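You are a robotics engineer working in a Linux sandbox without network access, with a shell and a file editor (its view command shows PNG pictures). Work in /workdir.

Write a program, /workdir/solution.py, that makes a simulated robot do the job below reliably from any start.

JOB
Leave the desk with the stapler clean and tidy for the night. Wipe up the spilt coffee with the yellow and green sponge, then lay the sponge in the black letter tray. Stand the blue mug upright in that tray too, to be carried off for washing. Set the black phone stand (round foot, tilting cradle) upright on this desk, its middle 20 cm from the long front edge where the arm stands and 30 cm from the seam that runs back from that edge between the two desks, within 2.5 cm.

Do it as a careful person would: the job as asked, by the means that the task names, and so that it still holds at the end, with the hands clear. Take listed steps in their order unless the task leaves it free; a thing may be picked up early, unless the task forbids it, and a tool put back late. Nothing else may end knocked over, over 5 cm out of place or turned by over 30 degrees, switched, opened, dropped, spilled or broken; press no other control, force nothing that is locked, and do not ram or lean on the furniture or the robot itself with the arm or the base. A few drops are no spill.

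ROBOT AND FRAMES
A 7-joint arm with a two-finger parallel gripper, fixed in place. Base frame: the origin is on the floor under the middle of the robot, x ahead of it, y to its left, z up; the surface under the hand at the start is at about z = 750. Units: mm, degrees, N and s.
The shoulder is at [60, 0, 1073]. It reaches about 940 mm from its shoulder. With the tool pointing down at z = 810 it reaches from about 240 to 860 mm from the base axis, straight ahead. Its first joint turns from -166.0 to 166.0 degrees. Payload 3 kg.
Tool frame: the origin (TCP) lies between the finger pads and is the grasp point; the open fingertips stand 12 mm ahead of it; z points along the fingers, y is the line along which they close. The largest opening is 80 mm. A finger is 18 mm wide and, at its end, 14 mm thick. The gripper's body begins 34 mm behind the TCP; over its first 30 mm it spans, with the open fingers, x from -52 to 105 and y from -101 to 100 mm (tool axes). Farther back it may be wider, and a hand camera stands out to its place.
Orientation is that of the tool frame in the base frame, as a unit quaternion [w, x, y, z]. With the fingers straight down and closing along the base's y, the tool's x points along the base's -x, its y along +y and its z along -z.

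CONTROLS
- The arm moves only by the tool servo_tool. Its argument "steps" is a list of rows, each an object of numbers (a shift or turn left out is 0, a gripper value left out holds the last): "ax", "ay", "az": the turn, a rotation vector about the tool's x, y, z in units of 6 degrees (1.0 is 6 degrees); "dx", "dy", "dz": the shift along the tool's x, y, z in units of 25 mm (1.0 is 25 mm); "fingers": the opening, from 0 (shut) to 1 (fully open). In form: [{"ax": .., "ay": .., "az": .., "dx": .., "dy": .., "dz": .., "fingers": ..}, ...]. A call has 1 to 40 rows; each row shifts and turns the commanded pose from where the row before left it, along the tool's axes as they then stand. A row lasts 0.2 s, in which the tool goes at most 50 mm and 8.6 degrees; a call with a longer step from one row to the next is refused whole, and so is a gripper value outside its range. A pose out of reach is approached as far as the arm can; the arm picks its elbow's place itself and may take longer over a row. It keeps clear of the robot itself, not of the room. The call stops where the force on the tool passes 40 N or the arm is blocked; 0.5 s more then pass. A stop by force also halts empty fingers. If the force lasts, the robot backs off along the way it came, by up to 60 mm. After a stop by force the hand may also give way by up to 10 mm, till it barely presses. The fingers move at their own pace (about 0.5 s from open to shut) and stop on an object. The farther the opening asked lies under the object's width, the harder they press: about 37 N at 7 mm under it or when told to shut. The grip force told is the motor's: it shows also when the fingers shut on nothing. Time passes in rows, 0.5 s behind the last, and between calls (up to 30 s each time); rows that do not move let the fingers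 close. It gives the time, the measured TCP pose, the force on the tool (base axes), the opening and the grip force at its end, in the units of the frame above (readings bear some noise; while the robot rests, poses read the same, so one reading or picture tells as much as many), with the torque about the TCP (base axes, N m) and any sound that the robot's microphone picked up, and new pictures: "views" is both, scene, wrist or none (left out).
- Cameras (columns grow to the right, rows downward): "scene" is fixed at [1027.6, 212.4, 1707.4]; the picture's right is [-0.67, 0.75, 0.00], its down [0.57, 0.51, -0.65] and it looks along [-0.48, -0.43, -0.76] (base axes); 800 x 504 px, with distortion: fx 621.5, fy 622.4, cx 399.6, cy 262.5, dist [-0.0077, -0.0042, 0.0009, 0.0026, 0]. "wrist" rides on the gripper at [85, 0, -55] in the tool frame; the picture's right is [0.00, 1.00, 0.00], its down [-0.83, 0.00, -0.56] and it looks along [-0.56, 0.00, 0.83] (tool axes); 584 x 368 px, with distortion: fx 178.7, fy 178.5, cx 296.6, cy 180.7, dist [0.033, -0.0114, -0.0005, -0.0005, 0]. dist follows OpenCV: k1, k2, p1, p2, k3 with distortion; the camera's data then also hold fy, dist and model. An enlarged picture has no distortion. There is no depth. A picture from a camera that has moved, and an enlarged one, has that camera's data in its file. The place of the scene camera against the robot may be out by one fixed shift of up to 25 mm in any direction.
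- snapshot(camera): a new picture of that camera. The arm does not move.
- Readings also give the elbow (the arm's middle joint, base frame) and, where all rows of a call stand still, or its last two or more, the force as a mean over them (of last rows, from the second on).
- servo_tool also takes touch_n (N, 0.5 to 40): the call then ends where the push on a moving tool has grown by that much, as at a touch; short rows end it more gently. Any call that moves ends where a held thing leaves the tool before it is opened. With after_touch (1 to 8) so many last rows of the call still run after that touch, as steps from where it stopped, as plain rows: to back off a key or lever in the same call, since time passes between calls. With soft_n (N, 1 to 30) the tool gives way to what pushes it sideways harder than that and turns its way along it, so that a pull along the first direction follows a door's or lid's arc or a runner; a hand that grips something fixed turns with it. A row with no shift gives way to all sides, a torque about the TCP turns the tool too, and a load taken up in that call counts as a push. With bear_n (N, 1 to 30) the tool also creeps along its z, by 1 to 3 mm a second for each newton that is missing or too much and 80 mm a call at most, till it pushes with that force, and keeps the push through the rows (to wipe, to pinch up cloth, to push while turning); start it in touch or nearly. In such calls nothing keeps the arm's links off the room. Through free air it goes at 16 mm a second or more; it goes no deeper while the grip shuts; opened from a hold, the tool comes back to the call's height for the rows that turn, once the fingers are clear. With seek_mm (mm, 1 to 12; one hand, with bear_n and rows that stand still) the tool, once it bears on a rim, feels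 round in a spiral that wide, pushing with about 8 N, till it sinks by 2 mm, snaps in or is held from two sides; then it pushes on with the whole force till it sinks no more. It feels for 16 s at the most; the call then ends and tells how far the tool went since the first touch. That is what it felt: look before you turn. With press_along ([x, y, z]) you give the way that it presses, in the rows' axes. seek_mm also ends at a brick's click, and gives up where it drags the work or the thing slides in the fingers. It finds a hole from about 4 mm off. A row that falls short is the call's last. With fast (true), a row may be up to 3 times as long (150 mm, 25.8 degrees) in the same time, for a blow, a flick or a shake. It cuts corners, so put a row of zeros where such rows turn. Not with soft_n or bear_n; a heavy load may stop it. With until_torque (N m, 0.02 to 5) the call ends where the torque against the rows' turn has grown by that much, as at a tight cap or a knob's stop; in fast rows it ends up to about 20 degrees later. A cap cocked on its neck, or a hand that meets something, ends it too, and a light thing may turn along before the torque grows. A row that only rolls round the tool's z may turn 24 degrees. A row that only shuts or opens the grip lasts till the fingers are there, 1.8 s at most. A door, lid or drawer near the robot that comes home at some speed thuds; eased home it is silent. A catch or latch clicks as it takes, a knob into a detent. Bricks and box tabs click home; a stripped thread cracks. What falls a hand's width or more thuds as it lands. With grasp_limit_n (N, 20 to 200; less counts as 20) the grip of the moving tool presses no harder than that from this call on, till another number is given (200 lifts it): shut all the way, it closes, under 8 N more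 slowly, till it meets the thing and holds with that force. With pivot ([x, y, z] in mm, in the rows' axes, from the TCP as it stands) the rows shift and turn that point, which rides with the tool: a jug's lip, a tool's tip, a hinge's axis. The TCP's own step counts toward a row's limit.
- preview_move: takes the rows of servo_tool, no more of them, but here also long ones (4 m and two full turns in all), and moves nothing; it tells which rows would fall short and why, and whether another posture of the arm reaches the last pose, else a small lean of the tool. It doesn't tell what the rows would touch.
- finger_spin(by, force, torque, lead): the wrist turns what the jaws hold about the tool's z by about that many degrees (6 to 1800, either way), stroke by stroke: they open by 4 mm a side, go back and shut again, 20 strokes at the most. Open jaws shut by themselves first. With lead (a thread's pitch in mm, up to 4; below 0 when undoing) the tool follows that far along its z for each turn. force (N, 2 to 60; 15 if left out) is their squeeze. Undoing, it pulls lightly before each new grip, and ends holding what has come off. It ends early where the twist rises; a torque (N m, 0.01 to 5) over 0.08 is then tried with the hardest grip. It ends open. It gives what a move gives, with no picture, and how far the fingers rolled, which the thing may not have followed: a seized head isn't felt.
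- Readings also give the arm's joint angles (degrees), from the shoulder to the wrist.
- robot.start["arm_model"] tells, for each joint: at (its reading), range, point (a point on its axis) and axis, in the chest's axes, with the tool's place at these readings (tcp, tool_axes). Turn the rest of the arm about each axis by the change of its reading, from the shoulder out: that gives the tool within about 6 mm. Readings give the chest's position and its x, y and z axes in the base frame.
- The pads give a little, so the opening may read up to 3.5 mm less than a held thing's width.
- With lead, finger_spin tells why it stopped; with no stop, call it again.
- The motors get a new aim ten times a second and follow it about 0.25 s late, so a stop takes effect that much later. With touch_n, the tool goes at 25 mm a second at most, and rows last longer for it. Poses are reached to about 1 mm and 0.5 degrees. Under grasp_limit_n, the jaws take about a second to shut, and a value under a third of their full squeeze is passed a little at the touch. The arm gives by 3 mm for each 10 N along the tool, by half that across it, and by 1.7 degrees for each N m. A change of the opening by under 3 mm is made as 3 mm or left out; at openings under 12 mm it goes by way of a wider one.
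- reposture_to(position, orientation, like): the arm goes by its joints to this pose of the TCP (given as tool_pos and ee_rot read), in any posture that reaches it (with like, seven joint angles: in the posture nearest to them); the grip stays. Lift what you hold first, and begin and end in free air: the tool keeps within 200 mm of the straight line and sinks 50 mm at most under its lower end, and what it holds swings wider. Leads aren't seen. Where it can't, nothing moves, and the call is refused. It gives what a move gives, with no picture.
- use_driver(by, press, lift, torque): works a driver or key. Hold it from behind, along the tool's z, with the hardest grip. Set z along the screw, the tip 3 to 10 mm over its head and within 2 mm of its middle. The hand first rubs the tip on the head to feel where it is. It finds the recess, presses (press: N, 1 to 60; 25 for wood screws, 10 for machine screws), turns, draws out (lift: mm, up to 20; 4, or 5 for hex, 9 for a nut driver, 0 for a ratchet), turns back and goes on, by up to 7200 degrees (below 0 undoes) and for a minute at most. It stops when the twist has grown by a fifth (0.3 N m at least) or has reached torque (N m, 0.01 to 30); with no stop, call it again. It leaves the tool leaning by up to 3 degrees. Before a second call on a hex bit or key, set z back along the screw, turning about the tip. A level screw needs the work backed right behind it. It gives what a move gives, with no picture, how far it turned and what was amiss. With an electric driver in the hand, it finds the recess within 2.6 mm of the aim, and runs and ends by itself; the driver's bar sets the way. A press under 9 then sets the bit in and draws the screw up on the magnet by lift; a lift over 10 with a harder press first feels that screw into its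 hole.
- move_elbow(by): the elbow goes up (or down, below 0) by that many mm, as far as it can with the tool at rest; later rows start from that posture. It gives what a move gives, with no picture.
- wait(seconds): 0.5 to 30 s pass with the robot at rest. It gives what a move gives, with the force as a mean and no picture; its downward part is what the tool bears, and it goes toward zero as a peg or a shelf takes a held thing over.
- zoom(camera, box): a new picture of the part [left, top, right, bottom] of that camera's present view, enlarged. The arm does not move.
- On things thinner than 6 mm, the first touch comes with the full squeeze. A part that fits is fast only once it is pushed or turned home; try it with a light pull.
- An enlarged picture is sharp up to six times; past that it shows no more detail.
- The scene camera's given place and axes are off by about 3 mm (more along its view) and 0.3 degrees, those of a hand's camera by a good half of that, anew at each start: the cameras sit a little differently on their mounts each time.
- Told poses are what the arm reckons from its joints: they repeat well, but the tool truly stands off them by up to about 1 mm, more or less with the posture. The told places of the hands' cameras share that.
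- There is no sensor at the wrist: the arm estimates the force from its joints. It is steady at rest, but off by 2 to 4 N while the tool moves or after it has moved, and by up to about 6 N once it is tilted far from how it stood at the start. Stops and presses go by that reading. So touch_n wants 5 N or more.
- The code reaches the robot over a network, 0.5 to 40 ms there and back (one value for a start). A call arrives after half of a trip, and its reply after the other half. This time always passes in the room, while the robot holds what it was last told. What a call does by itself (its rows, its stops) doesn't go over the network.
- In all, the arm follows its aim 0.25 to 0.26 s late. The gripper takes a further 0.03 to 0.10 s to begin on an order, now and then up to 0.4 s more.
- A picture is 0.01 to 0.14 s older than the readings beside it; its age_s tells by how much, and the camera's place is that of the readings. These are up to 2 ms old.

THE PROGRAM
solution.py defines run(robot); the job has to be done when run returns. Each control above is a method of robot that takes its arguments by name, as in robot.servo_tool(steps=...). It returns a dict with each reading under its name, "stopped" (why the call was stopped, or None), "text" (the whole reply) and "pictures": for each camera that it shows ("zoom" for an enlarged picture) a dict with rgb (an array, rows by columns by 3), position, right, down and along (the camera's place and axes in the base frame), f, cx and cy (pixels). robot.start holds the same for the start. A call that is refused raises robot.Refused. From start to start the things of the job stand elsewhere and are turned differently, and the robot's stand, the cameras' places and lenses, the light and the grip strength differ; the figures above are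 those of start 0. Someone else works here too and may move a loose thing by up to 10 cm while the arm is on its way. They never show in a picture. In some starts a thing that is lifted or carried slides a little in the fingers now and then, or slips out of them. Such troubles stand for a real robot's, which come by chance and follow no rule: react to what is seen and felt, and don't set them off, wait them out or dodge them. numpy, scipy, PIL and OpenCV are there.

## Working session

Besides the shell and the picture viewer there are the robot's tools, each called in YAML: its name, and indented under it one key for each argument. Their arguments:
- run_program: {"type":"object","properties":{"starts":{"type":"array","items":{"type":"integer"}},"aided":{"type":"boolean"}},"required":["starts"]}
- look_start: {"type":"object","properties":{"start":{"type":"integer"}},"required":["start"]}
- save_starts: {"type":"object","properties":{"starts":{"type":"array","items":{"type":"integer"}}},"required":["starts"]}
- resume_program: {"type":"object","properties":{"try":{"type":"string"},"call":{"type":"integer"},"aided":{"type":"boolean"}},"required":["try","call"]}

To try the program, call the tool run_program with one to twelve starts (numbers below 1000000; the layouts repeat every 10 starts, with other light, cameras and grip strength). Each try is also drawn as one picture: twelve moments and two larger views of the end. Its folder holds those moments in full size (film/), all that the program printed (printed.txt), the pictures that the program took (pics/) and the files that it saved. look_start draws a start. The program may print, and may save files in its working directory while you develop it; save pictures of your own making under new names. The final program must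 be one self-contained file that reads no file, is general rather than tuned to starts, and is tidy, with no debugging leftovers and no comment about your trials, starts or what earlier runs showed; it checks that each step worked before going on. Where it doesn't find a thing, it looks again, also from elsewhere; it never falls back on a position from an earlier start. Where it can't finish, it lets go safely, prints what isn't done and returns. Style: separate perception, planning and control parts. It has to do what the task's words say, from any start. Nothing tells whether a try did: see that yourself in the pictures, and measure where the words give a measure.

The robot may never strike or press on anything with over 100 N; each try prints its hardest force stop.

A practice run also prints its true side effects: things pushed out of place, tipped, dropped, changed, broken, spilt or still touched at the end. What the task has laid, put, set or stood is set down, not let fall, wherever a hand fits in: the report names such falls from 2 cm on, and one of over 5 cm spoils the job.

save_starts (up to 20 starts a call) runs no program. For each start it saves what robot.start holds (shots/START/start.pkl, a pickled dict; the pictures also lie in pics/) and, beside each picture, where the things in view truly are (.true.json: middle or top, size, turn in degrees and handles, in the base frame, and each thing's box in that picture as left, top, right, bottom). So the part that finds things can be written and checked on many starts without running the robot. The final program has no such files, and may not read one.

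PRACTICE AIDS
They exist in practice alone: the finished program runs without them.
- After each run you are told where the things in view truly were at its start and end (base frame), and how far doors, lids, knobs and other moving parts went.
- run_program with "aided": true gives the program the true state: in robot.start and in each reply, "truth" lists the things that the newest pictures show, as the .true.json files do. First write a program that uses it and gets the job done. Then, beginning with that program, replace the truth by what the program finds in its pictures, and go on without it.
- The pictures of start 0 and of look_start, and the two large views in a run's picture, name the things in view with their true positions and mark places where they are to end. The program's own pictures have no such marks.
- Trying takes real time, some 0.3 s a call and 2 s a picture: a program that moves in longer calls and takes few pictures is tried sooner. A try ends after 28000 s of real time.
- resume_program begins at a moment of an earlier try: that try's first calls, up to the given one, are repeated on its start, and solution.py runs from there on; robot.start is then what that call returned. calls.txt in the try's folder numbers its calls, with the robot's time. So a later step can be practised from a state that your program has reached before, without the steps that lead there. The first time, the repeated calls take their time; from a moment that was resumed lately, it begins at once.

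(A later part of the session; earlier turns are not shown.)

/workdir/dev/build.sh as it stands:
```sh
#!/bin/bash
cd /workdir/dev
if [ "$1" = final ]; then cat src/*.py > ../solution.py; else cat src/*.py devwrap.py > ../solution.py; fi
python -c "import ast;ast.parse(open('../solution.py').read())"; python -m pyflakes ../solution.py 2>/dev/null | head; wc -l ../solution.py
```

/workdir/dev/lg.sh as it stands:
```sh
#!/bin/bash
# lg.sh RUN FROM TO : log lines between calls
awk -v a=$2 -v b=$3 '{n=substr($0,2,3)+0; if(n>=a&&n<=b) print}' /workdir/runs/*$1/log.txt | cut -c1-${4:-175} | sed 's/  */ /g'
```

View /workdir/dev/t.png

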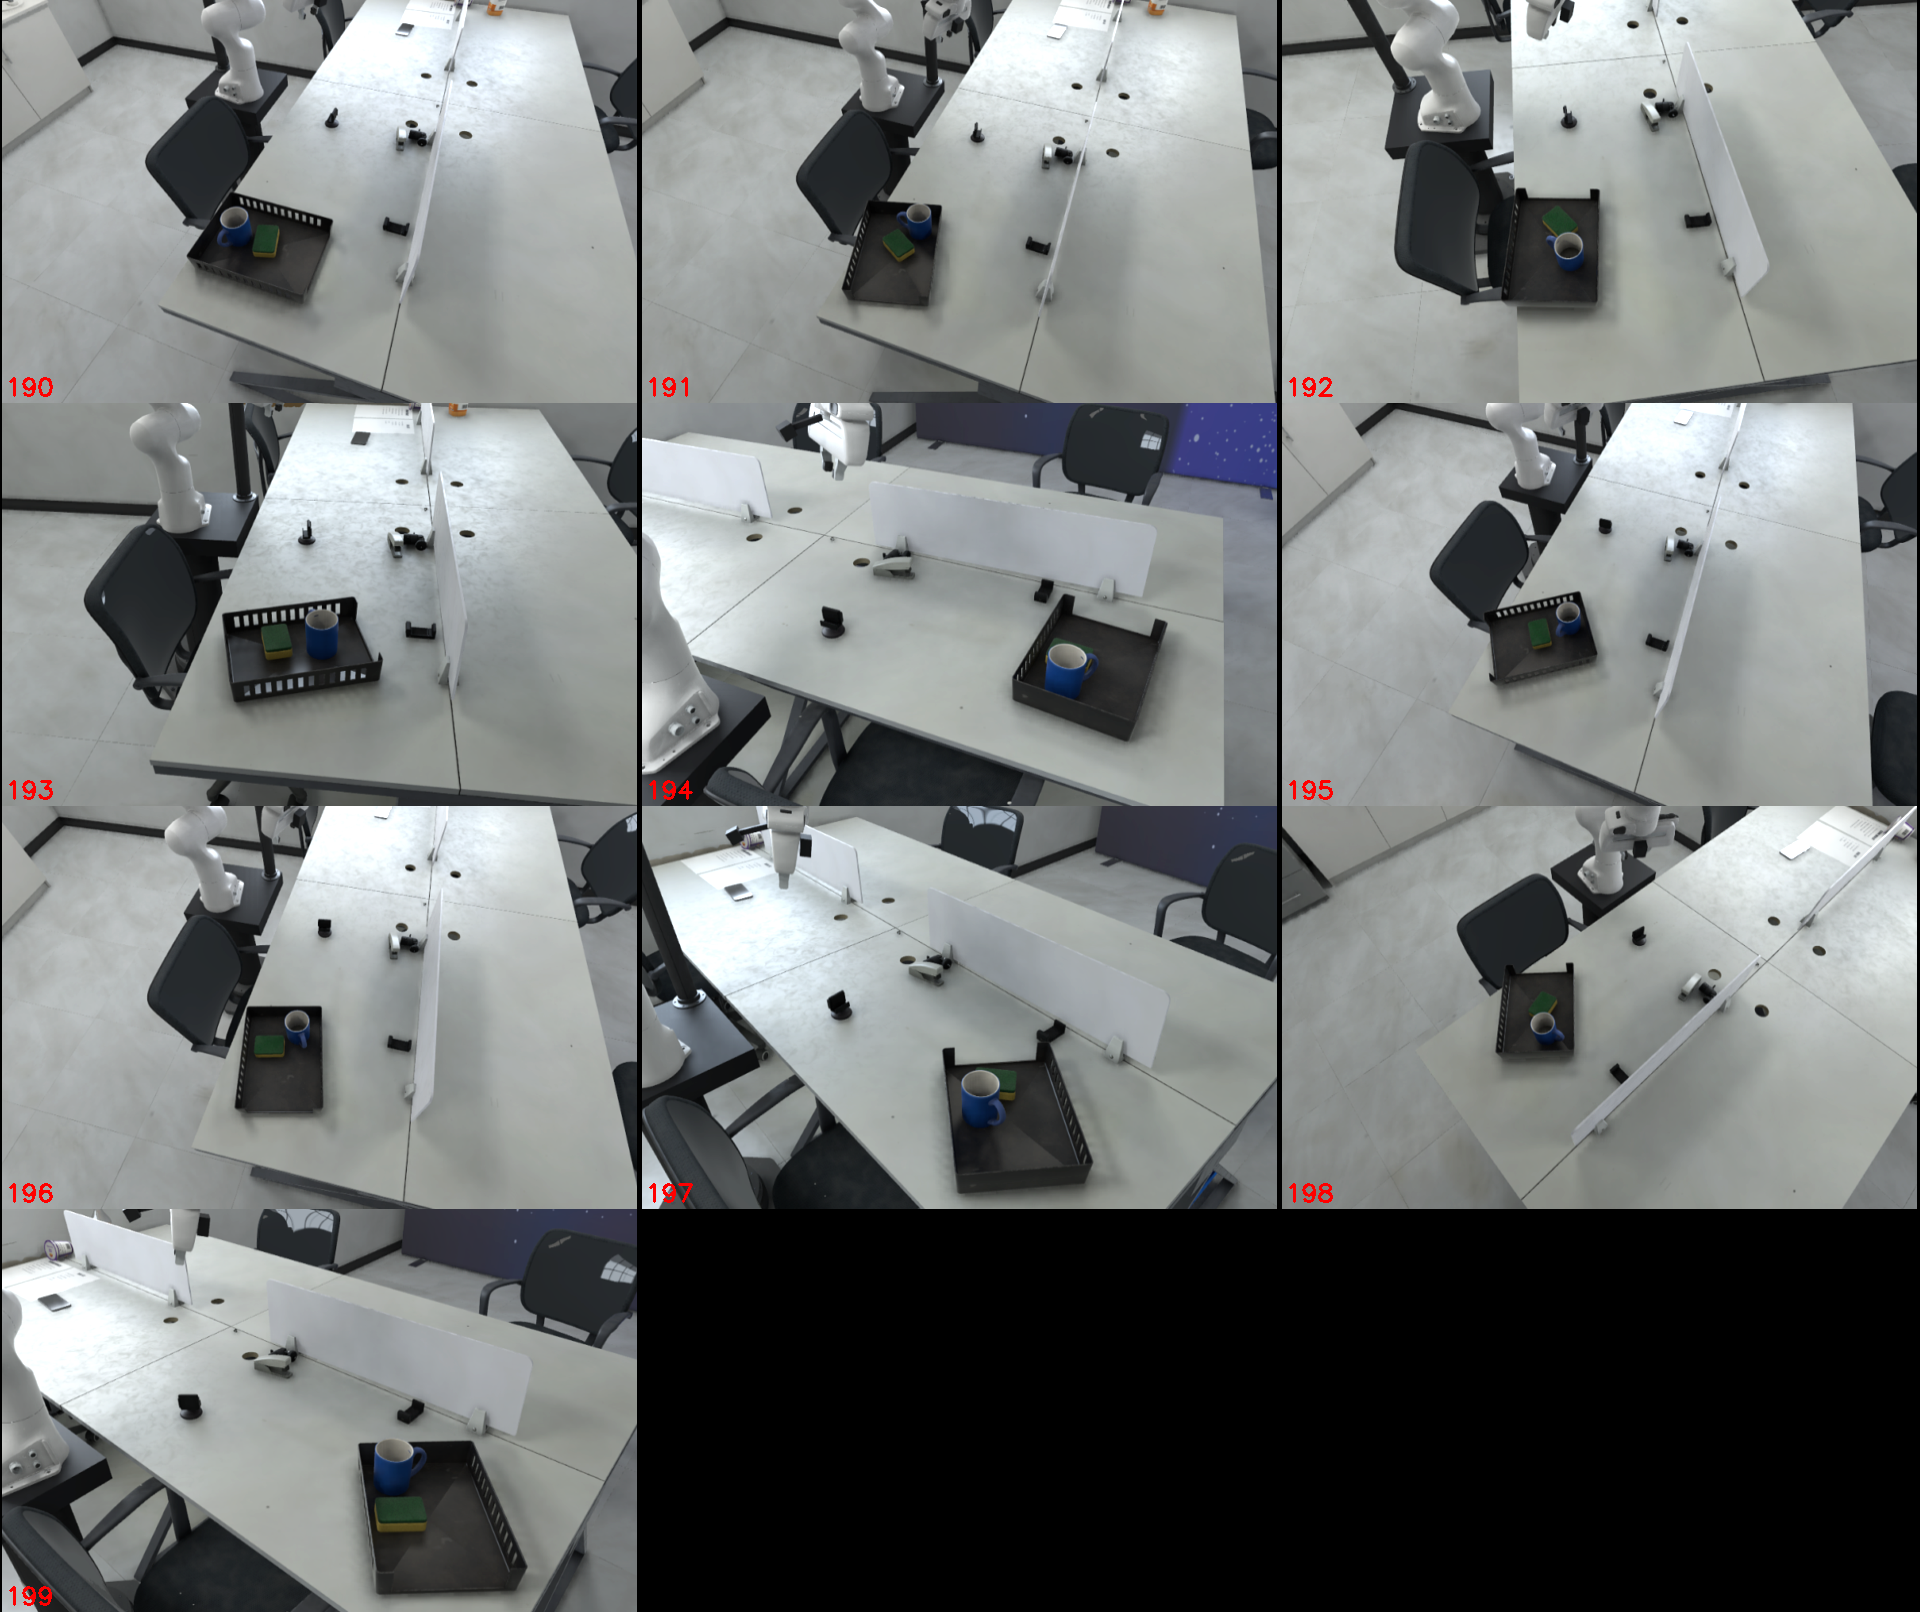

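```bash
cd /workdir/dev && cp -r src src_v7 && ./lg.sh 035_start199 78 100 150; echo ......; ./lg.sh 035_start199 148 196 150; echo .....; ./lg.sh 035_start190 116 126 150
```

```text
[ 78 141.1] REPOSTURE [-70, 32, 23, 142, -10, -11, -26] [-72, 33, 34, 140, 34, -11, -65] 
[ 79 141.9] servo 1 [463, -342] 787.6 F [1, -1, -1] w 28.3 10.2 q [-72, 33, 34, 139, 34, -10, -65] 
[ 80 143.6] servo 8 {'touch_n': 5.0} [462, -341] 778.2 F [2, -1, 2] w 28.6 11.0 q [-72, 35, 34, 139, 33, -12, -65] stopped in row 6: TOUCH; the com
[ 81 151.3] servo 36 [450, -386] 776.6 F [1, -2, 2] w 28.6 11.9 q [-76, 36, 32, 135, 26, -8, -64] 
[ 82 152.0] servo 1 [449, -385] 787.6 F [0, -1, -2] w 28.6 10.9 q [-76, 34, 32, 136, 26, -6, -63] 
[ 82 152.0] DESK_IS_CLEAN
[ 82 152.0] route n13 len141 low [13, 25, 25, 45, 80] 0.5s
[ 83 155.3] servo 11 [543, -378] 873.0 F [0, 0, 0] w 28.3 10.5 q [-24, 29, -14, 110, 7, 47, -26] 
[ 84 155.3] coffee_left 0.020 1.00 0.0s
[ 84 155.3] SET_DOWN
[ 84 155.3] route n29 len524 low [80, 60, 52, 52, 52, 52, 52, 92, 92, 62] 1.0s
[ 85 162.9] servo 29 [466, -750] 827.9 F [0, -2, 0] w 28.3 10.8 q [-55, 67, -13, 56, 26, 35, -27] 
[ 86 162.9] fit_near tray (494.9 -843.9 750.0 y-49 l0) m0.72 s0.67 g0.09 d29.7 0.0s
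[ 86 162.9] !! SETBACK the tray may have been moved
[ 86 162.9] FREE_HAND
[ 87 163.7] servo 1 [466, -749] 836.5 F [0, -1, 0] w 28.3 11.0 q [-55, 66, -13, 57, 26, 36, -27] 
[ 87 163.7] SET_DOWN
[ 87 163.7] route n23 len393 low [62, 85, 95, 45, 25, 25, 25, 25] 2.1s
[ 88 171.4] servo 25 [316, -449] 800.0 F [2, -2, -1] w 28.3 11.3 q [-81, 27, 16, 127, 28, 37, -130] 
[ 90 174.1] servo 13 {'touch_n': 5.0} [315, -451] 777.9 F [2, -1, 2] w 28.6 11.3 q [-80, 31, 15, 126, 28, 34, -131] stopped in row 10: TOUCH; the c
[ 90 174.1] LET_GO
[ 91 175.4] servo 1 [315, -450] 776.9 F [2, 0, 0] w 79.8 0.0 q [-80, 31, 15, 126, 28, 34, -131] 
[ 92 176.9] servo 5 [315, -450] 828.6 F [2, -2, 0] w 79.8 0.0 q [-81, 23, 15, 128, 27, 39, -129] 
[ 93 178.7] servo 6 [314, -450] 889.4 F [1, -1, 0] w 79.8 0.1 q [-81, 15, 15, 128, 26, 47, -126] 
[ 93 178.7] PICK_UP sponge
[ 93 178.7] LOCATE tray
[ 94 184.6] servo 26 [400, -678] 1145.5 F [-1, 0, 0] w 79.8 0.0 q [-61, 38, -5, 54, 3, 82, -2] 
[ 95 184.6] fit_resting tray (465.8 -815.7 750.0 y-48 l0) m0.89 s1.00 g0.21 0.3s
[ 95 184.6] LOCATE sponge
[ 96 187.8] servo 11 [334, -481] 971.0 F [1, -1, -1] w 79.8 0.0 q [-58, 17, -2, 108, 1, 73, 0] 
[ 97 187.8] fit_resting sponge (314.4 -448.1 750.0 y40 l0) m0.98 s1.00 g0.24 0.1s
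[ 97 187.8] plan_transfer sponge op80 width28 (314.4 -448.1 774.4 tw100 t24) clear 40 desk 29 reach 33 final True 0.6s
[ 98 189.3] servo 1 [334, -481] 970.9 F [1, -1, -1] w 79.8 0.0 q [-58, 17, -2, 108, 1, 73, 0] 
[ 99 195.1] servo 26 [314, -449] 827.9 F [1, -2, 1] w 79.8 0.0 q [-86, 24, 20, 129, 24, 38, -126] 
[100 195.1] fit_near sponge (314.7 -450.5 750.0 y39 l0) m0.81 s1.00 g0.03 d2.4 0.0s
......
[148 280.1] servo 1 [641, -264] 1010.4 F [0, -1, 0] w 73.8 0.1 q [-18, 14, -7, 112, 4, 44, -8] 
[149 282.6] servo 9 [764, -238] 857.6 F [1, -2, 0] w 73.8 0.1 q [-38, 44, 23, 101, 24, 8, -58] 
[150 282.6] fit_near phone stand (752.2 -238.7 750.0 y-78 l0) m0.91 s1.00 g0.03 d1.6 0.0s
[151 287.1] servo 19 {'touch_n': 7.0} [765, -238] 802.8 F [0, -2, 0] w 73.8 0.1 q [-39, 52, 24, 98, 23, 4, -60] 
[152 287.1] fit_near phone stand (752.5 -239.8 750.0 y-76 l0) m0.90 s1.00 g0.01 d0.6 0.0s
[153 288.6] servo 1 [765, -238] 802.8 F [1, -2, 0] w 52.8 23.9 q [-39, 52, 24, 98, 23, 4, -60] 
[153 288.6] plan_lift [0. 0. 2.] 0.1s
[154 290.4] servo 4 [766, -238] 828.8 F [1, -2, 0] w 0.0 18.7 q [-39, 48, 24, 100, 24, 6, -58] stopped in row 4: the held thing left the tool; the
[155 291.7] !! SETBACK the phone stand has slipped out of the fingers
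[155 291.7] FREE_HAND
[155 291.7] LET_GO
[156 292.6] servo 1 [766, -238] 828.8 F [1, -2, -1] w 29.9 0.2 q [-39, 48, 24, 100, 24, 6, -58] 
[157 293.7] servo 3 [765, -238] 857.7 F [1, -2, -1] w 29.9 0.0 q [-38, 44, 23, 101, 24, 8, -57] 
[158 295.0] servo 3 [766, -237] 890.0 F [1, -3, -1] w 29.9 0.1 q [-38, 40, 22, 102, 23, 11, -55] 
[158 295.0] PICK_UP phone stand
[158 295.0] LOCATE phone stand
[159 298.5] servo 14 [739, -298] 980.7 F [0, -1, -1] w 29.9 0.1 q [-20, 51, -8, 52, 5, 87, -6] 
[161 300.7] servo 7 [755, -176] 988.3 F [0, 0, 0] w 29.9 0.2 q [-10, 38, -6, 74, 4, 72, 3] 
[163 302.9] servo 4 [684, -153] 1010.9 F [-1, 0, 0] w 29.9 0.1 q [-7, 15, -7, 111, 2, 44, 4] 
[165 305.4] servo 6 [643, -265] 1010.3 F [-1, -1, 0] w 29.9 0.1 q [-15, 15, -10, 112, 5, 44, -9] 
[166 305.4] fit_resting phone stand (747.1 -217.1 750.0 y-71 l0) m0.86 s0.90 g0.10 1.7s
[166 305.4] fit_resting phone stand (740.7 -187.3 779.1 y-159 l105) m0.80 s0.75 g0.07 1.8s
[166 305.4] fit_resting phone stand (743.0 -184.8 777.7 y12 l117) m0.81 s0.69 g0.11 1.6s
[166 305.4] fit_resting phone stand (742.3 -177.7 779.2 y101 l93) m0.80 s0.60 g0.16 1.6s
[166 305.4] fit_resting phone stand (735.9 -188.0 779.2 y-48 l93) m0.76 s0.72 g0.05 1.7s
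[166 305.4] fit_near phone stand (747.1 -217.1 750.0 y-71 l0) m0.86 s0.90 g0.00 d0.0 0.1s
[166 305.4] fit_near phone stand (741.2 -187.3 779.1 y-159 l105) m0.80 s0.75 g0.00 d0.5 0.1s
[166 305.4] fit_near phone stand (743.0 -184.8 777.7 y12 l117) m0.81 s0.69 g0.00 d0.0 0.1s
[166 305.4] fit_near phone stand (742.4 -177.7 779.2 y101 l93) m0.80 s0.60 g0.00 d0.1 0.1s
[166 305.4] fit_near phone stand (736.0 -188.3 779.2 y-48 l93) m0.76 s0.72 g0.00 d0.3 0.1s
[166 305.4] fit_near phone stand (747.1 -217.1 750.0 y-71 l0) m0.90 s0.82 g0.00 d0.0 0.1s
[166 305.4] fit_near phone stand (736.7 -188.8 779.1 y-152 l105) m0.83 s0.67 g0.01 d4.3 0.1s
[166 305.4] fit_near phone stand (743.0 -184.8 777.7 y12 l117) m0.84 s0.63 g0.00 d0.0 0.1s
[166 305.4] fit_near phone stand (742.4 -177.7 779.2 y101 l93) m0.82 s0.57 g0.00 d0.1 0.1s
[166 305.4] fit_near phone stand (734.9 -187.6 779.2 y-48 l93) m0.79 s0.63 g0.00 d1.1 0.1s
[166 305.4] fit_leaning phone stand (746.8 -217.3 750.3 y-71 l0) m0.90 s0.82 g0.00 0.7s
[166 305.4] fit_leaning phone stand (733.4 -198.7 797.0 y-156 l121) m0.85 s0.73 g0.03 1.0s
[166 305.4] fit_leaning phone stand (732.0 -196.1 798.3 y13 l130) m0.86 s0.66 g0.03 1.1s
[166 305.4] fit_leaning phone stand (728.3 -182.9 792.9 y170 l104) m0.85 s0.60 g0.03 1.3s
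[166 305.4] fit_leaning phone stand (732.2 -195.4 797.7 y12 l128) m0.86 s0.66 g0.07 1.5s
[166 305.4] fit_fallen phone stand (747.1 -217.1 750.0 y-71 l0) m0.90 s0.82 g0.00 15.1s
[166 305.4] measure_depth 613.9 0.0s
[166 305.4] raised_points 2330 0.6s
[166 305.4] plan_transfer phone stand op74 width51 (757.5 -213.6 803.0 tw30 t30) clear 20 desk 47 reach 19 final True 2.9s
[167 325.8] servo 1 [642, -264] 1010.0 F [-1, -1, 0] w 74.1 0.0 q [-15, 14, -10, 112, 5, 44, -9] 
[168 328.3] servo 9 [757, -213] 857.6 F [0, -2, 0] w 74.1 0.1 q [-32, 41, 16, 102, 25, 14, -57] 
[169 328.3] fit_near phone stand (747.5 -217.2 750.0 y-70 l0) m0.74 s1.00 g0.00 d0.4 0.0s
[170 332.8] servo 19 {'touch_n': 7.0} [758, -214] 802.5 F [2, -1, 0] w 74.1 0.0 q [-32, 48, 18, 100, 24, 9, -60] 
[171 332.8] fit_near phone stand (778.6 -223.2 750.0 y-120 l0) m0.69 s0.92 g0.09 d32.1 0.1s
[172 334.4] servo 1 [758, -213] 802.8 F [2, -2, 0] w 52.8 24.4 q [-32, 48, 17, 100, 24, 10, -59] 
[172 334.4] plan_lift [-6.9 -5.8 2. ] 0.1s
[173 336.0] servo 5 [751, -219] 828.1 F [1, -2, -2] w 52.8 23.6 q [-33, 44, 17, 102, 24, 11, -59] 
[174 336.0] SET_DOWN
[174 336.0] route n31 len447 low [25, 25, 25, 25, 25, 25, 25, 25, 25, 25, 25] 2.0s
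[175 340.3] servo 19 [668, -279] 827.9 F [1, -2, 0] w 0.0 17.7 q [-54, 40, 29, 112, 25, 16, -81] stopped in row 8: the held thing left the tool; t
[176 341.5] !! SETBACK the phone stand has slipped out of the fingers
[176 341.5] FREE_HAND
[176 341.5] LET_GO
[177 342.5] servo 1 [668, -279] 827.7 F [1, -2, 0] w 29.9 0.1 q [-54, 40, 29, 112, 25, 16, -80] 
[178 343.6] servo 3 [667, -279] 857.3 F [1, -2, 0] w 29.9 0.0 q [-54, 36, 29, 113, 25, 19, -79] 
[179 344.7] servo 3 [667, -279] 890.7 F [1, -3, -1] w 29.9 0.0 q [-55, 32, 30, 114, 25, 22, -77] 
[179 344.7] PICK_UP phone stand
[179 344.7] LOCATE phone stand
[180 348.5] servo 16 [636, -340] 980.3 F [0, -1, 0] w 29.9 0.1 q [-28, 32, -3, 84, 1, 74, -6] 
[182 350.3] servo 6 [689, -232] 980.7 F [-2, 0, -1] w 29.9 0.0 q [-20, 32, 0, 84, 1, 74, 4] 
[184 352.3] servo 6 [596, -188] 1010.2 F [-1, -1, 1] w 29.9 0.0 q [-18, 3, -1, 127, -2, 40, 8] 
[186 354.3] servo 6 [545, -298] 1010.4 F [0, 0, 0] w 29.9 0.0 q [-25, 3, -7, 127, 2, 40, -8] 
[187 354.3] fit_resting phone stand (705.2 -279.1 750.0 y-72 l0) m0.91 s1.00 g0.11 1.4s
[187 354.3] fit_resting phone stand (687.2 -271.5 779.1 y-109 l105) m0.79 s1.00 g0.03 1.7s
[187 354.3] fit_resting phone stand (690.3 -279.5 777.7 y97 l117) m0.79 s1.00 g0.01 1.9s
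[187 354.3] fit_resting phone stand (687.5 -263.8 779.2 y130 l93) m0.76 s1.00 g0.13 1.6s
[187 354.3] fit_resting phone stand (689.9 -270.3 779.2 y-24 l93) m0.76 s1.00 g0.05 1.8s
[187 354.3] fit_near phone stand (705.7 -279.1 750.0 y-72 l0) m0.91 s1.00 g0.00 d0.5 0.1s
[187 354.3] fit_near phone stand (687.2 -271.5 779.1 y-110 l105) m0.79 s1.00 g0.00 d0.0 0.1s
[187 354.3] fit_near phone stand (690.3 -280.0 777.7 y98 l117) m0.79 s1.00 g0.00 d0.5 0.1s
[187 354.3] fit_near phone stand (687.4 -263.8 779.2 y133 l93) m0.76 s1.00 g0.00 d0.1 0.1s
[187 354.3] fit_near phone stand (690.7 -270.3 779.2 y-24 l93) m0.77 s1.00 g0.00 d0.8 0.1s
[187 354.3] fit_near phone stand (705.7 -279.1 750.0 y-72 l0) m0.91 s1.00 g0.00 d0.5 0.1s
[187 354.3] fit_near phone stand (687.2 -271.5 779.1 y-110 l105) m0.79 s1.00 g0.00 d0.0 0.1s
[187 354.3] fit_near phone stand (690.3 -280.0 777.7 y98 l117) m0.79 s1.00 g0.00 d0.5 0.1s
[187 354.3] fit_near phone stand (687.4 -263.8 779.2 y133 l93) m0.76 s1.00 g0.00 d0.1 0.1s
[187 354.3] fit_near phone stand (690.7 -270.3 779.2 y-24 l93) m0.77 s1.00 g0.00 d0.8 0.1s
[187 354.3] fit_leaning phone stand (706.0 -279.7 751.5 y-73 l3) m0.92 s1.00 g0.01 0.9s
[187 354.3] fit_leaning phone stand (695.2 -270.0 789.5 y-124 l118) m0.79 s1.00 g0.00 0.7s
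[187 354.3] fit_leaning phone stand (691.1 -279.5 777.3 y97 l119) m0.79 s1.00 g0.00 0.8s
[187 354.3] fit_leaning phone stand (691.3 -264.9 791.9 y93 l110) m0.78 s1.00 g0.03 0.9s
[187 354.3] fit_leaning phone stand (692.6 -268.7 792.1 y-32 l108) m0.78 s1.00 g0.01 0.9s
[187 354.3] fit_fallen phone stand (705.7 -279.1 750.0 y-72 l0) m0.91 s1.00 g0.00 13.7s
[187 354.3] measure_depth 613.6 0.0s
[187 354.3] raised_points 2772 0.6s
[187 354.3] plan_transfer phone stand op60 width9 (713.4 -276.7 803.0 tw-14 t12) clear 20 desk 80 reach 31 final True 2.6s
[188 373.0] servo 1 [545, -298] 1010.3 F [0, 0, 0] w 60.1 0.0 q [-25, 3, -7, 127, 2, 40, -8] 
[189 375.5] servo 10 [714, -276] 858.1 F [-1, -1, -1] w 60.1 0.2 q [-17, 39, -6, 99, 2, 31, 14] 
[190 375.5] fit_near phone stand (706.7 -279.0 750.0 y-72 l0) m0.90 s1.00 g0.01 d1.0 0.0s
[191 380.0] servo 19 {'touch_n': 7.0} [714, -276] 803.6 F [0, 0, 1] w 60.1 0.0 q [-17, 45, -6, 98, 2, 26, 14] 
[192 380.0] fit_near phone stand (707.0 -278.6 750.0 y-74 l0) m0.93 s1.00 g0.01 d1.3 0.0s
[193 381.2] servo 1 [714, -276] 803.5 F [-1, 0, 2] w 8.6 24.4 q [-17, 45, -6, 98, 2, 26, 14] 
[193 381.2] plan_lift [0. 0. 2.] 0.1s
[194 382.6] servo 4 [713, -276] 828.1 F [0, -1, -2] w 8.6 24.2 q [-17, 42, -6, 99, 2, 28, 13] 
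[195 382.6] SET_DOWN
[195 382.6] route n43 len366 low [25, 25, 25, 25, 25, 25, 25, 25, 25, 25, 25, 25, 25, 25, 25] 3.6s
[196 392.6] servo 28 [481, -190] 827.8 F [0, -1, -2] w 8.6 24.0 q [-72, 20, 43, 143, -3, 25, -102] 
.....
[116 259.2] servo 1 [756, -197] 1010.5 F [0, -1, -2] w 36.0 0.1 q [-12, 29, -6, 89, 5, 52, -8] 
[117 261.6] servo 9 [856, -165] 857.4 F [1, -1, -2] w 36.0 0.0 q [-14, 53, 3, 78, 8, 24, -21] 
[118 261.6] fit_near phone stand (863.2 -156.5 750.0 y-179 l0) m0.80 s0.87 g0.01 d1.5 0.0s
[119 266.0] servo 19 {'touch_n': 7.0} [858, -166] 803.0 F [1, -1, 1] w 36.0 0.0 q [-14, 60, 4, 74, 8, 21, -22] 
[120 266.0] fit_near phone stand (919.0 -155.1 750.0 y-169 l0) m0.50 s0.27 g0.18 d57.0 0.1s
[121 267.0] servo 1 [858, -166] 803.5 F [1, -1, 1] w 8.6 31.1 q [-15, 60, 4, 74, 9, 21, -22] 
[121 267.0] plan_lift [0. 0. 2.] 0.3s
[122 268.9] servo 4 [858, -166] 828.5 F [0, -1, 1] w 0.0 24.4 q [-15, 57, 4, 76, 8, 23, -22] stopped in row 4: the held thing left the tool; the c
[123 270.1] !! SETBACK the phone stand has slipped out of the fingers
[123 270.1] FREE_HAND
[123 270.1] LET_GO
[124 271.0] servo 1 [858, -166] 828.5 F [0, -1, 0] w 30.0 0.1 q [-15, 57, 4, 76, 8, 23, -22] 
[125 272.2] servo 3 [858, -165] 857.1 F [0, -2, -1] w 30.0 0.1 q [-15, 53, 4, 77, 8, 24, -21] 
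[126 273.3] servo 3 [858, -165] 890.6 F [0, -2, 0] w 30.0 0.0 q [-15, 50, 3, 78, 8, 27, -21] 
[126 273.3] PICK_UP phone stand
[126 273.3] LOCATE phone stand
```

```bash
cd /workdir/dev && ./build.sh final && md5sum ../solution.py && grep -n "open(\|pickle\|_log\|truth" ../solution.py | head; grep -n "#" ../solution.py | grep -v "# ===\|# ----" | cut -c1-170
```

```text
1851 ../solution.py
fab5ad770f4316d8a4d8163e72938e1e  ../solution.py
33:# Geometry and shapes
165:# A shape is a list of convex parts, each given by its corners. Things have their origin
166:# in the middle of their underside.
180:STAND_SHAPE = [np.vstack([ring(STAND_RADIUS, 0.0), ring(STAND_RADIUS, 4.0), ring(15.0, 11.0)]),   # foot
181:               np.vstack([ring(7.0, 5.0, 8), ring(7.0, 22.0, 8)]),                               # neck
182:               block((-23.5, 23.5), (4.0, 11.8), (21.0, STAND_HEIGHT)),                          # back plate
183:               block((-23.5, 23.5), (-12.5, 11.8), (21.0, 26.0)),                                # shelf
184:               block((-23.5, 23.5), (-12.5, -8.9), (21.0, 33.5)),                                # lip
185:               block((22.0, 26.2), (7.5, 15.3), (25.5, 55.5)),                                   # side jaws
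190:    ((0.0, TRAY_HALF_X), (TRAY_HALF_Y - TRAY_WALL, TRAY_HALF_Y), TRAY_HEIGHT),                   # back
191:    ((TRAY_HALF_X - TRAY_WALL, TRAY_HALF_X), (-TRAY_HALF_Y, TRAY_HALF_Y), TRAY_HEIGHT),          # side
192:    ((99.0, TRAY_HALF_X), (-TRAY_HALF_Y, TRAY_WALL - TRAY_HALF_Y), TRAY_HEIGHT),                 # beside the opening
193:    ((0.0, 99.0), (-TRAY_HALF_Y, TRAY_WALL - TRAY_HALF_Y), TRAY_LIP))]                           # below the opening
241:PAD_MIDDLE = np.array([1.8, 4.0, 1.0])   # of a finger pad's outline, from the pad's face
244:# The hand, in the tool frame.
247:        block((-52.0, -31.0), (-17.0, 17.0), (-81.0, -43.0)),                                         # plug
249:        apply(shift(90.0, 0.0, -66.0) @ turn("y", -24.0), block((-70.0, 0.0), (-5.0, 5.0), (-5.0, 5.0)))]  # stalk
266:# Perception
525:# match: how well the silhouette and the tint agree, from 0 to 1. seen: the share of the
526:# silhouette that the views show. gain: by how much the match beats that of the first guess.
745:# Planning
755:FREE_SWING = (-150.0, 110.0)   # farther to the left stands the mast on the robot's plate
756:WORTH_EASING, WORTH_A_STOP, WOUND_UP = 0.7, 1.3, 7.0   # levels of the joints' strain
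758:# tool: the hand's pose in the thing's frame. hold: the thing's pose in the tool frame, once
759:# gripped. closed: the opening to ask for. width: what the opening should then read. depth: how
760:# far the hand has to come in along the thing's own axis.
1147:# Poses for a thing to be set down in, and what speaks against each.
1274:# Control
1441:# The job
1451:# How a thing is looked at: the camera's height, the width shown, the camera's offsets (side,
1452:# back), the match that settles it and the least match that counts.
1469:        self.doubted = set()   # things that may have been moved
1470:        self.upset = set()     # things that may no longer stand upright
```

run_program:
  starts: [200,201,202,203,204,205,206,207,208,209]

```text
start 200: the program ran to its end; ended at 366 s after 181 calls; force stops 0; side effects: none; picture: runs/036_start200/film.png
truly, at the start (base frame, mm): sponge middle [383.0, -403.0, 766.0]; letter tray top [501.0, -749.0, 754.0], turned 90.0 degrees; mug middle [758.0, -439.0, 797.0], turned -64.0 degrees; phone stand middle [861.0, -157.0, 760.0], turned -178.0 degrees; front right desk top [590.0, -400.0, 750.0], turned -90.0 degrees; front right office chair backrest middle [125.0, -403.0, 623.0], turned to -0.0 degrees (shut 0.0, open 2.0)
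truly, at the end (base frame, mm): sponge middle [502.0, -729.0, 770.0]; letter tray top [501.0, -749.0, 754.0], turned 90.0 degrees; mug middle [403.0, -745.0, 801.0], turned -119.0 degrees; phone stand middle [498.0, -100.0, 760.0], turned -80.0 degrees; front right desk top [590.0, -400.0, 750.0], turned -90.0 degrees; phone stand cradle middle [502.0, -98.0, 787.0], turned to 0.0 degrees (shut 0.0, open 50.0)
truly, parts that move: front right office chair backrest turns from 0 (shut) to 2 (open) degrees: -0 at the start, -0 to -0 on the way, -0 at the end; clamp jaw slides from 0 (shut) to 32 (open) mm: -0 at the start, -0 to -0 on the way, -0 at the end; stapler arm turns from 0 (shut) to 7 (open) degrees: 0 at the start, 0 to 0 on the way, 0 at the end; phone stand cradle turns from 0 (shut) to 50 (open) degrees: 0 at the start, 0 to 0 on the way, 0 at the end; staple magazine turns from 0 (shut) to 6 (open) degrees: -0 at the start, -0 to -0 on the way, -0 at the end; ball head camera plate turns from 0 (shut) to 120 (open) degrees: -0 at the start, -0 to -0 on the way, -0 at the end; ball head thumb screw turns from 0 (shut) to 180 (open) degrees: 0 at the start, 0 to 0 on the way, 0 at the end; front right office chair seat turns from 0 (shut) to 12 (open) degrees: -0 at the start, -0 to -0 on the way, -0 at the end
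Setback in trying to put the mug in the tray: the mug may have been moved.
The desk is clean and tidy.

start 201: the program ran to its end; ended at 327 s after 165 calls; force stops 0; side effects: none; picture: runs/036_start201/film.png
truly, at the start (base frame, mm): sponge middle [307.0, 377.0, 766.0]; letter tray top [782.0, 436.0, 754.0], turned 105.0 degrees; mug middle [473.0, 735.0, 797.0], turned -83.0 degrees; phone stand middle [259.0, 863.0, 760.0], turned 117.0 degrees; front right desk top [450.0, 590.0, 750.0], turned 0.0 degrees
truly, at the end (base frame, mm): sponge middle [753.0, 430.0, 770.0]; letter tray top [782.0, 436.0, 754.0], turned 105.0 degrees; mug middle [676.0, 454.0, 801.0], turned -115.0 degrees; phone stand middle [151.0, 498.0, 760.0], turned -170.0 degrees; front right desk top [450.0, 590.0, 750.0], turned 0.0 degrees; phone stand cradle middle [154.0, 494.0, 787.0], turned to 0.1 degrees (shut 0.0, open 50.0)
truly, parts that move: stapler arm turns from 0 (shut) to 7 (open) degrees: 0 at the start, 0 to 0 on the way, 0 at the end; clamp jaw slides from 0 (shut) to 32 (open) mm: -0 at the start, -0 to -0 on the way, -0 at the end; phone stand cradle turns from 0 (shut) to 50 (open) degrees: 0 at the start, 0 to 0.1 on the way, 0.1 at the end; staple magazine turns from 0 (shut) to 6 (open) degrees: -0 at the start, -0 to -0 on the way, -0 at the end; ball head camera plate turns from 0 (shut) to 120 (open) degrees: -0 at the start, -0 to -0 on the way, -0 at the end; ball head thumb screw turns from 0 (shut) to 180 (open) degrees: 0 at the start, 0 to 0 on the way, 0 at the end; front right office chair backrest turns from 0 (shut) to 2 (open) degrees: -0 at the start, -0 to -0 on the way, -0 at the end; front right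 office chair seat turns from 0 (shut) to 12 (open) degrees: -0 at the start, -0 to -0 on the way, -0 at the end
The desk is clean and tidy.

start 202: the program ran to its end; ended at 336 s after 194 calls; force stops 0; side effects: none; picture: runs/036_start202/film.png
truly, at the start (base frame, mm): sponge middle [363.0, -295.0, 766.0]; letter tray top [368.0, -584.0, 754.0], turned 172.0 degrees; mug middle [716.0, -421.0, 797.0], turned 165.0 degrees; phone stand middle [809.0, -201.0, 760.0], turned -14.0 degrees; front right desk top [540.0, -400.0, 750.0], turned -90.0 degrees; stapler arm middle [736.0, -126.0, 792.0], turned to 0.0 degrees (shut 0.0, open 7.0); staple magazine middle [736.0, -123.0, 771.0], turned to -0.0 degrees (shut 0.0, open 6.0); stapler middle [736.0, -124.0, 763.0], turned -80.0 degrees; phone stand cradle middle [808.0, -196.0, 787.0], turned to 0.0 degrees (shut 0.0, open 50.0); camera ball head middle [793.0, -89.0, 767.0], turned -90.0 degrees; ball head thumb screw middle [796.0, -60.0, 768.0], turned to 0.0 degrees (shut 0.0, open 180.0)
truly, at the end (base frame, mm): sponge middle [389.0, -513.0, 770.0]; letter tray top [368.0, -584.0, 754.0], turned 172.0 degrees; mug middle [397.0, -612.0, 801.0], turned 140.0 degrees; phone stand middle [450.0, -100.0, 760.0], turned 90.0 degrees; front right desk top [540.0, -400.0, 750.0], turned -90.0 degrees; phone stand cradle middle [445.0, -102.0, 787.0], turned to 0.0 degrees (shut 0.0, open 50.0)
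truly, parts that move: stapler arm turns from 0 (shut) to 7 (open) degrees: 0 at the start, 0 to 0 on the way, 0 at the end; staple magazine turns from 0 (shut) to 6 (open) degrees: -0 at the start, -0 to -0 on the way, -0 at the end; phone stand cradle turns from 0 (shut) to 50 (open) degrees: 0 at the start, 0 to 0 on the way, 0 at the end; ball head thumb screw turns from 0 (shut) to 180 (open) degrees: 0 at the start, 0 to 0 on the way, 0 at the end; clamp jaw slides from 0 (shut) to 32 (open) mm: -0 at the start, -0 to -0 on the way, -0 at the end; ball head camera plate turns from 0 (shut) to 120 (open) degrees: -0 at the start, -0 to -0 on the way, -0 at the end; front right office chair backrest turns from 0 (shut) to 2 (open) degrees: -0 at the start, -0 to -0 on the way, -0 at the end; front right office chair seat turns from 0 (shut) to 12 (open) degrees: -0 at the start, -0 to -0 on the way, -0 at the end
Setback in trying to put the mug in the tray: the mug may have been moved.
The desk is clean and tidy.

start 203: the program ran to its end; ended at 315 s after 169 calls; force stops 0; side effects: none; picture: runs/036_start203/film.png
truly, at the start (base frame, mm): sponge middle [452.0, 367.0, 766.0]; letter tray top [713.0, 505.0, 754.0], turned -162.0 degrees; mug middle [402.0, 788.0, 797.0], turned -145.0 degrees; phone stand middle [250.0, 818.0, 760.0], turned -57.0 degrees; front right desk top [450.0, 540.0, 750.0], turned 0.0 degrees; front right office chair backrest middle [453.0, 75.0, 623.0], turned to -0.0 degrees (shut 0.0, open 2.0)
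truly, at the end (base frame, mm): sponge middle [686.0, 448.0, 770.0]; letter tray top [713.0, 505.0, 754.0], turned -162.0 degrees; mug middle [642.0, 560.0, 801.0], turned 133.0 degrees; phone stand middle [148.0, 449.0, 760.0], turned 10.0 degrees; front right desk top [450.0, 540.0, 750.0], turned 0.0 degrees; phone stand cradle middle [145.0, 453.0, 787.0], turned to 0.0 degrees (shut 0.0, open 50.0)
truly, parts that move: front right office chair backrest turns from 0 (shut) to 2 (open) degrees: -0 at the start, -0 to -0 on the way, -0 at the end; phone stand cradle turns from 0 (shut) to 50 (open) degrees: 0 at the start, 0 to 0 on the way, 0 at the end; clamp jaw slides from 0 (shut) to 32 (open) mm: -0 at the start, -0 to -0 on the way, -0 at the end; stapler arm turns from 0 (shut) to 7 (open) degrees: 0 at the start, 0 to 0 on the way, 0 at the end; staple magazine turns from 0 (shut) to 6 (open) degrees: -0 at the start, -0 to -0 on the way, -0 at the end; ball head camera plate turns from 0 (shut) to 120 (open) degrees: -0 at the start, -0 to -0 on the way, -0 at the end; ball head thumb screw turns from 0 (shut) to 180 (open) degrees: 0 at the start, 0 to 0 on the way, 0 at the end; front right office chair seat turns from 0 (shut) to 12 (open) degrees: -0 at the start, -0 to -0 on the way, -0 at the end
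The desk is clean and tidy.

start 204: the program ran to its end; ended at 342 s after 187 calls; force stops 0; side effects: none; picture: runs/036_start204/film.png
truly, at the start (base frame, mm): sponge middle [353.0, -289.0, 766.0]; letter tray top [504.0, -770.0, 754.0], turned 85.0 degrees; mug middle [553.0, -523.0, 797.0], turned 36.0 degrees; phone stand middle [764.0, -214.0, 760.0], turned -155.0 degrees; front right desk top [490.0, -450.0, 750.0], turned -90.0 degrees; stapler arm middle [686.0, -176.0, 792.0], turned to 0.0 degrees (shut 0.0, open 7.0); staple magazine middle [686.0, -173.0, 771.0], turned to -0.0 degrees (shut 0.0, open 6.0); stapler middle [686.0, -174.0, 763.0], turned -81.0 degrees; camera ball head middle [743.0, -139.0, 767.0], turned -90.0 degrees; ball head thumb screw middle [746.0, -111.0, 768.0], turned to 0.0 degrees (shut 0.0, open 180.0); ball head camera plate middle [767.0, -158.0, 767.0], turned to -0.0 degrees (shut 0.0, open 120.0); phone stand cradle middle [768.0, -217.0, 787.0], turned to 0.0 degrees (shut 0.0, open 50.0)
truly, at the end (base frame, mm): sponge middle [506.0, -718.0, 770.0]; letter tray top [504.0, -770.0, 754.0], turned 85.0 degrees; mug middle [428.0, -740.0, 801.0], turned -48.0 degrees; phone stand middle [402.0, -158.0, 760.0], turned -82.0 degrees; front right desk top [490.0, -450.0, 750.0], turned -90.0 degrees; phone stand cradle middle [406.0, -155.0, 787.0], turned to 0.2 degrees (shut 0.0, open 50.0)
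truly, parts that move: stapler arm turns from 0 (shut) to 7 (open) degrees: 0 at the start, 0 to 0 on the way, 0 at the end; staple magazine turns from 0 (shut) to 6 (open) degrees: -0 at the start, -0 to -0 on the way, -0 at the end; ball head thumb screw turns from 0 (shut) to 180 (open) degrees: 0 at the start, 0 to 0 on the way, 0 at the end; ball head camera plate turns from 0 (shut) to 120 (open) degrees: -0 at the start, -0 to -0 on the way, -0 at the end; phone stand cradle turns from 0 (shut) to 50 (open) degrees: 0 at the start, 0 to 0.2 on the way, 0.2 at the end; clamp jaw slides from 0 (shut) to 32 (open) mm: -0 at the start, -0 to -0 on the way, -0 at the end; front right office chair backrest turns from 0 (shut) to 2 (open) degrees: -0 at the start, -0 to -0 on the way, -0 at the end; front right office chair seat turns from 0 (shut) to 12 (open) degrees: -0 at the start, -0 to -0 on the way, -0 at the end
The desk is clean and tidy.

start 205: the program ran to its end; ended at 329 s after 164 calls; force stops 0; side effects: none; picture: runs/036_start205/film.png
truly, at the start (base frame, mm): sponge middle [479.0, 297.0, 766.0]; letter tray top [827.0, 420.0, 754.0], turned 35.0 degrees; mug middle [483.0, 725.0, 797.0], turned -54.0 degrees; phone stand middle [321.0, 828.0, 760.0], turned 180.0 degrees; front right desk top [550.0, 540.0, 750.0], turned 0.0 degrees; front right office chair backrest middle [553.0, 75.0, 623.0], turned to -0.0 degrees (shut 0.0, open 2.0)
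truly, at the end (base frame, mm): sponge middle [809.0, 407.0, 770.0]; letter tray top [827.0, 420.0, 754.0], turned 35.0 degrees; mug middle [742.0, 459.0, 801.0], turned -99.0 degrees; phone stand middle [249.0, 444.0, 760.0], turned -102.0 degrees; front right desk top [550.0, 540.0, 750.0], turned 0.0 degrees; phone stand cradle middle [254.0, 445.0, 787.0], turned to 0.0 degrees (shut 0.0, open 50.0)
truly, parts that move: front right office chair backrest turns from 0 (shut) to 2 (open) degrees: -0 at the start, -0 to -0 on the way, -0 at the end; stapler arm turns from 0 (shut) to 7 (open) degrees: 0 at the start, 0 to 0 on the way, 0 at the end; phone stand cradle turns from 0 (shut) to 50 (open) degrees: 0 at the start, 0 to 0 on the way, 0 at the end; clamp jaw slides from 0 (shut) to 32 (open) mm: -0 at the start, -0 to -0 on the way, -0 at the end; ball head camera plate turns from 0 (shut) to 120 (open) degrees: -0 at the start, -0 to -0 on the way, -0 at the end; ball head thumb screw turns from 0 (shut) to 180 (open) degrees: 0 at the start, 0 to 0 on the way, 0 at the end; staple magazine turns from 0 (shut) to 6 (open) degrees: -0 at the start, -0 to -0 on the way, -0 at the end; front right office chair seat turns from 0 (shut) to 12 (open) degrees: -0 at the start, -0 to -0 on the way, -0 at the end
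The desk is clean and tidy.

start 206: the program ran to its end; ended at 324 s after 172 calls; force stops 0; side effects: none; picture: runs/036_start206/film.png
truly, at the start (base frame, mm): sponge middle [202.0, 611.0, 766.0]; letter tray top [737.0, 490.0, 754.0], turned 103.0 degrees; mug middle [388.0, 786.0, 797.0], turned 70.0 degrees; phone stand middle [210.0, 865.0, 761.0], turned 15.0 degrees; front right desk top [450.0, 590.0, 750.0], turned 0.0 degrees; stapler arm middle [176.0, 786.0, 792.0], turned to 0.0 degrees (shut 0.0, open 7.0); staple magazine middle [173.0, 786.0, 771.0], turned to -0.0 degrees (shut 0.0, open 6.0); stapler middle [174.0, 786.0, 763.0], turned 10.0 degrees; ball head thumb screw middle [110.0, 846.0, 768.0], turned to 0.0 degrees (shut 0.0, open 180.0); camera ball head middle [138.0, 843.0, 767.0], turned 0.0 degrees
truly, at the end (base frame, mm): sponge middle [705.0, 433.0, 770.0]; letter tray top [737.0, 490.0, 754.0], turned 103.0 degrees; mug middle [656.0, 525.0, 801.0], turned 16.0 degrees; phone stand middle [152.0, 501.0, 760.0], turned 108.0 degrees; front right desk top [450.0, 590.0, 750.0], turned 0.0 degrees; phone stand cradle middle [148.0, 497.0, 787.0], turned to 0.5 degrees (shut 0.0, open 50.0)
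truly, parts that move: stapler arm turns from 0 (shut) to 7 (open) degrees: 0 at the start, 0 to 0 on the way, 0 at the end; staple magazine turns from 0 (shut) to 6 (open) degrees: -0 at the start, -0 to -0 on the way, -0 at the end; ball head thumb screw turns from 0 (shut) to 180 (open) degrees: 0 at the start, 0 to 0 on the way, 0 at the end; phone stand cradle turns from 0 (shut) to 50 (open) degrees: -0 at the start, -0 to 0.5 on the way, 0.5 at the end; ball head camera plate turns from 0 (shut) to 120 (open) degrees: 0 at the start, 0 to 1.3 on the way, 1.3 at the end; clamp jaw slides from 0 (shut) to 32 (open) mm: -0 at the start, -0 to -0 on the way, -0 at the end; front right office chair seat turns from 0 (shut) to 12 (open) degrees: -0 at the start, -0 to -0 on the way, -0 at the end; front right office chair backrest turns from 0 (shut) to 2 (open) degrees: -0 at the start, -0 to -0 on the way, -0 at the end
The desk is clean and tidy.

start 207: the program ran to its end; ended at 335 s after 179 calls; force stops 0; side effects: none; picture: runs/036_start207/film.png
truly, at the start (base frame, mm): sponge middle [277.0, 520.0, 766.0]; letter tray top [764.0, 513.0, 754.0], turned -127.0 degrees; mug middle [427.0, 695.0, 797.0], turned 26.0 degrees; phone stand middle [291.0, 804.0, 760.0], turned 9.0 degrees; front right desk top [500.0, 540.0, 750.0], turned 0.0 degrees; stapler arm middle [226.0, 736.0, 792.0], turned to 0.0 degrees (shut 0.0, open 7.0); staple magazine middle [223.0, 736.0, 771.0], turned to -0.0 degrees (shut 0.0, open 6.0); stapler middle [224.0, 736.0, 763.0], turned 10.0 degrees
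truly, at the end (base frame, mm): sponge middle [682.0, 551.0, 770.0]; letter tray top [764.0, 513.0, 754.0], turned -127.0 degrees; mug middle [750.0, 471.0, 801.0], turned -6.0 degrees; phone stand middle [201.0, 452.0, 760.0], turned 96.0 degrees; front right desk top [500.0, 540.0, 750.0], turned 0.0 degrees; phone stand cradle middle [197.0, 449.0, 787.0], turned to 0.4 degrees (shut 0.0, open 50.0)
truly, parts that move: stapler arm turns from 0 (shut) to 7 (open) degrees: 0 at the start, 0 to 0 on the way, 0 at the end; staple magazine turns from 0 (shut) to 6 (open) degrees: -0 at the start, -0 to -0 on the way, -0 at the end; phone stand cradle turns from 0 (shut) to 50 (open) degrees: 0 at the start, 0 to 0.4 on the way, 0.4 at the end; ball head camera plate turns from 0 (shut) to 120 (open) degrees: -0 at the start, -0 to -0 on the way, -0 at the end; clamp jaw slides from 0 (shut) to 32 (open) mm: -0 at the start, -0 to -0 on the way, -0 at the end; ball head thumb screw turns from 0 (shut) to 180 (open) degrees: 0 at the start, 0 to 0 on the way, 0 at the end; front right office chair seat turns from 0 (shut) to 12 (open) degrees: -0 at the start, -0 to -0 on the way, -0 at the end
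The desk is clean and tidy.

start 208: the program ran to its end; ended at 370 s after 186 calls; force stops 0; side effects: none; picture: runs/036_start208/film.png
truly, at the start (base frame, mm): sponge middle [286.0, -315.0, 766.0]; letter tray top [385.0, -646.0, 754.0], turned -130.0 degrees; mug middle [715.0, -403.0, 797.0], turned 35.0 degrees; phone stand middle [768.0, -239.0, 760.0], turned 53.0 degrees; front right desk top [490.0, -450.0, 750.0], turned -90.0 degrees; letter tray middle [385.0, -646.0, 782.0], turned -130.0 degrees
truly, at the end (base frame, mm): sponge middle [383.0, -628.0, 770.0]; letter tray top [385.0, -646.0, 754.0], turned -130.0 degrees; mug middle [480.0, -683.0, 801.0], turned -104.0 degrees; phone stand middle [396.0, -159.0, 760.0], turned 72.0 degrees; front right desk top [490.0, -450.0, 750.0], turned -90.0 degrees; phone stand cradle middle [391.0, -160.0, 787.0], turned to 0.1 degrees (shut 0.0, open 50.0)
truly, parts that move: clamp jaw slides from 0 (shut) to 32 (open) mm: -0 at the start, -0 to -0 on the way, -0 at the end; phone stand cradle turns from 0 (shut) to 50 (open) degrees: 0 at the start, 0 to 0.1 on the way, 0.1 at the end; stapler arm turns from 0 (shut) to 7 (open) degrees: 0 at the start, 0 to 0 on the way, 0 at the end; ball head camera plate turns from 0 (shut) to 120 (open) degrees: -0 at the start, -0 to -0 on the way, -0 at the end; ball head thumb screw turns from 0 (shut) to 180 (open) degrees: 0 at the start, 0 to 0 on the way, 0 at the end; staple magazine turns from 0 (shut) to 6 (open) degrees: -0 at the start, -0 to -0 on the way, -0 at the end; front right office chair backrest turns from 0 (shut) to 2 (open) degrees: -0 at the start, -0 to -0 on the way, -0 at the end; front right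 office chair seat turns from 0 (shut) to 12 (open) degrees: -0 at the start, -0 to -0 on the way, -0 at the end
Setback in trying to put the mug in the tray: the mug may have been moved.
The desk is clean and tidy.

start 209: the program ran to its end; ended at 292 s after 169 calls; force stops 0; side effects: none; picture: runs/036_start209/film.png
truly, at the start (base frame, mm): sponge middle [269.0, -418.0, 766.0]; letter tray top [464.0, -814.0, 754.0], turned -48.0 degrees; mug middle [578.0, -495.0, 797.0], turned 0.0 degrees; phone stand middle [753.0, -241.0, 760.0], turned -81.0 degrees; front right desk top [490.0, -450.0, 750.0], turned -90.0 degrees; front right office chair backrest middle [25.0, -453.0, 623.0], turned to -0.0 degrees (shut 0.0, open 2.0)
truly, at the end (base frame, mm): sponge middle [427.0, -770.0, 770.0]; letter tray top [464.0, -814.0, 754.0], turned -48.0 degrees; mug middle [520.0, -711.0, 801.0], turned -33.0 degrees; phone stand middle [400.0, -154.0, 760.0], turned -1.0 degrees; front right desk top [490.0, -450.0, 750.0], turned -90.0 degrees; phone stand cradle middle [398.0, -149.0, 787.0], turned to 3.8 degrees (shut 0.0, open 50.0)
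truly, parts that move: front right office chair backrest turns from 0 (shut) to 2 (open) degrees: -0 at the start, -0 to -0 on the way, -0 at the end; clamp jaw slides from 0 (shut) to 32 (open) mm: -0 at the start, -0 to -0 on the way, -0 at the end; phone stand cradle turns from 0 (shut) to 50 (open) degrees: 0 at the start, 0 to 3.8 on the way, 3.8 at the end; stapler arm turns from 0 (shut) to 7 (open) degrees: 0 at the start, 0 to 0 on the way, 0 at the end; staple magazine turns from 0 (shut) to 6 (open) degrees: -0 at the start, -0 to -0 on the way, -0 at the end; ball head camera plate turns from 0 (shut) to 120 (open) degrees: -0 at the start, -0 to -0 on the way, -0 at the end; ball head thumb screw turns from 0 (shut) to 180 (open) degrees: 0 at the start, 0 to 0 on the way, 0 at the end; front right office chair seat turns from 0 (shut) to 12 (open) degrees: -0 at the start, -0 to -0 on the way, -0 at the end
The desk is clean and tidy.
```

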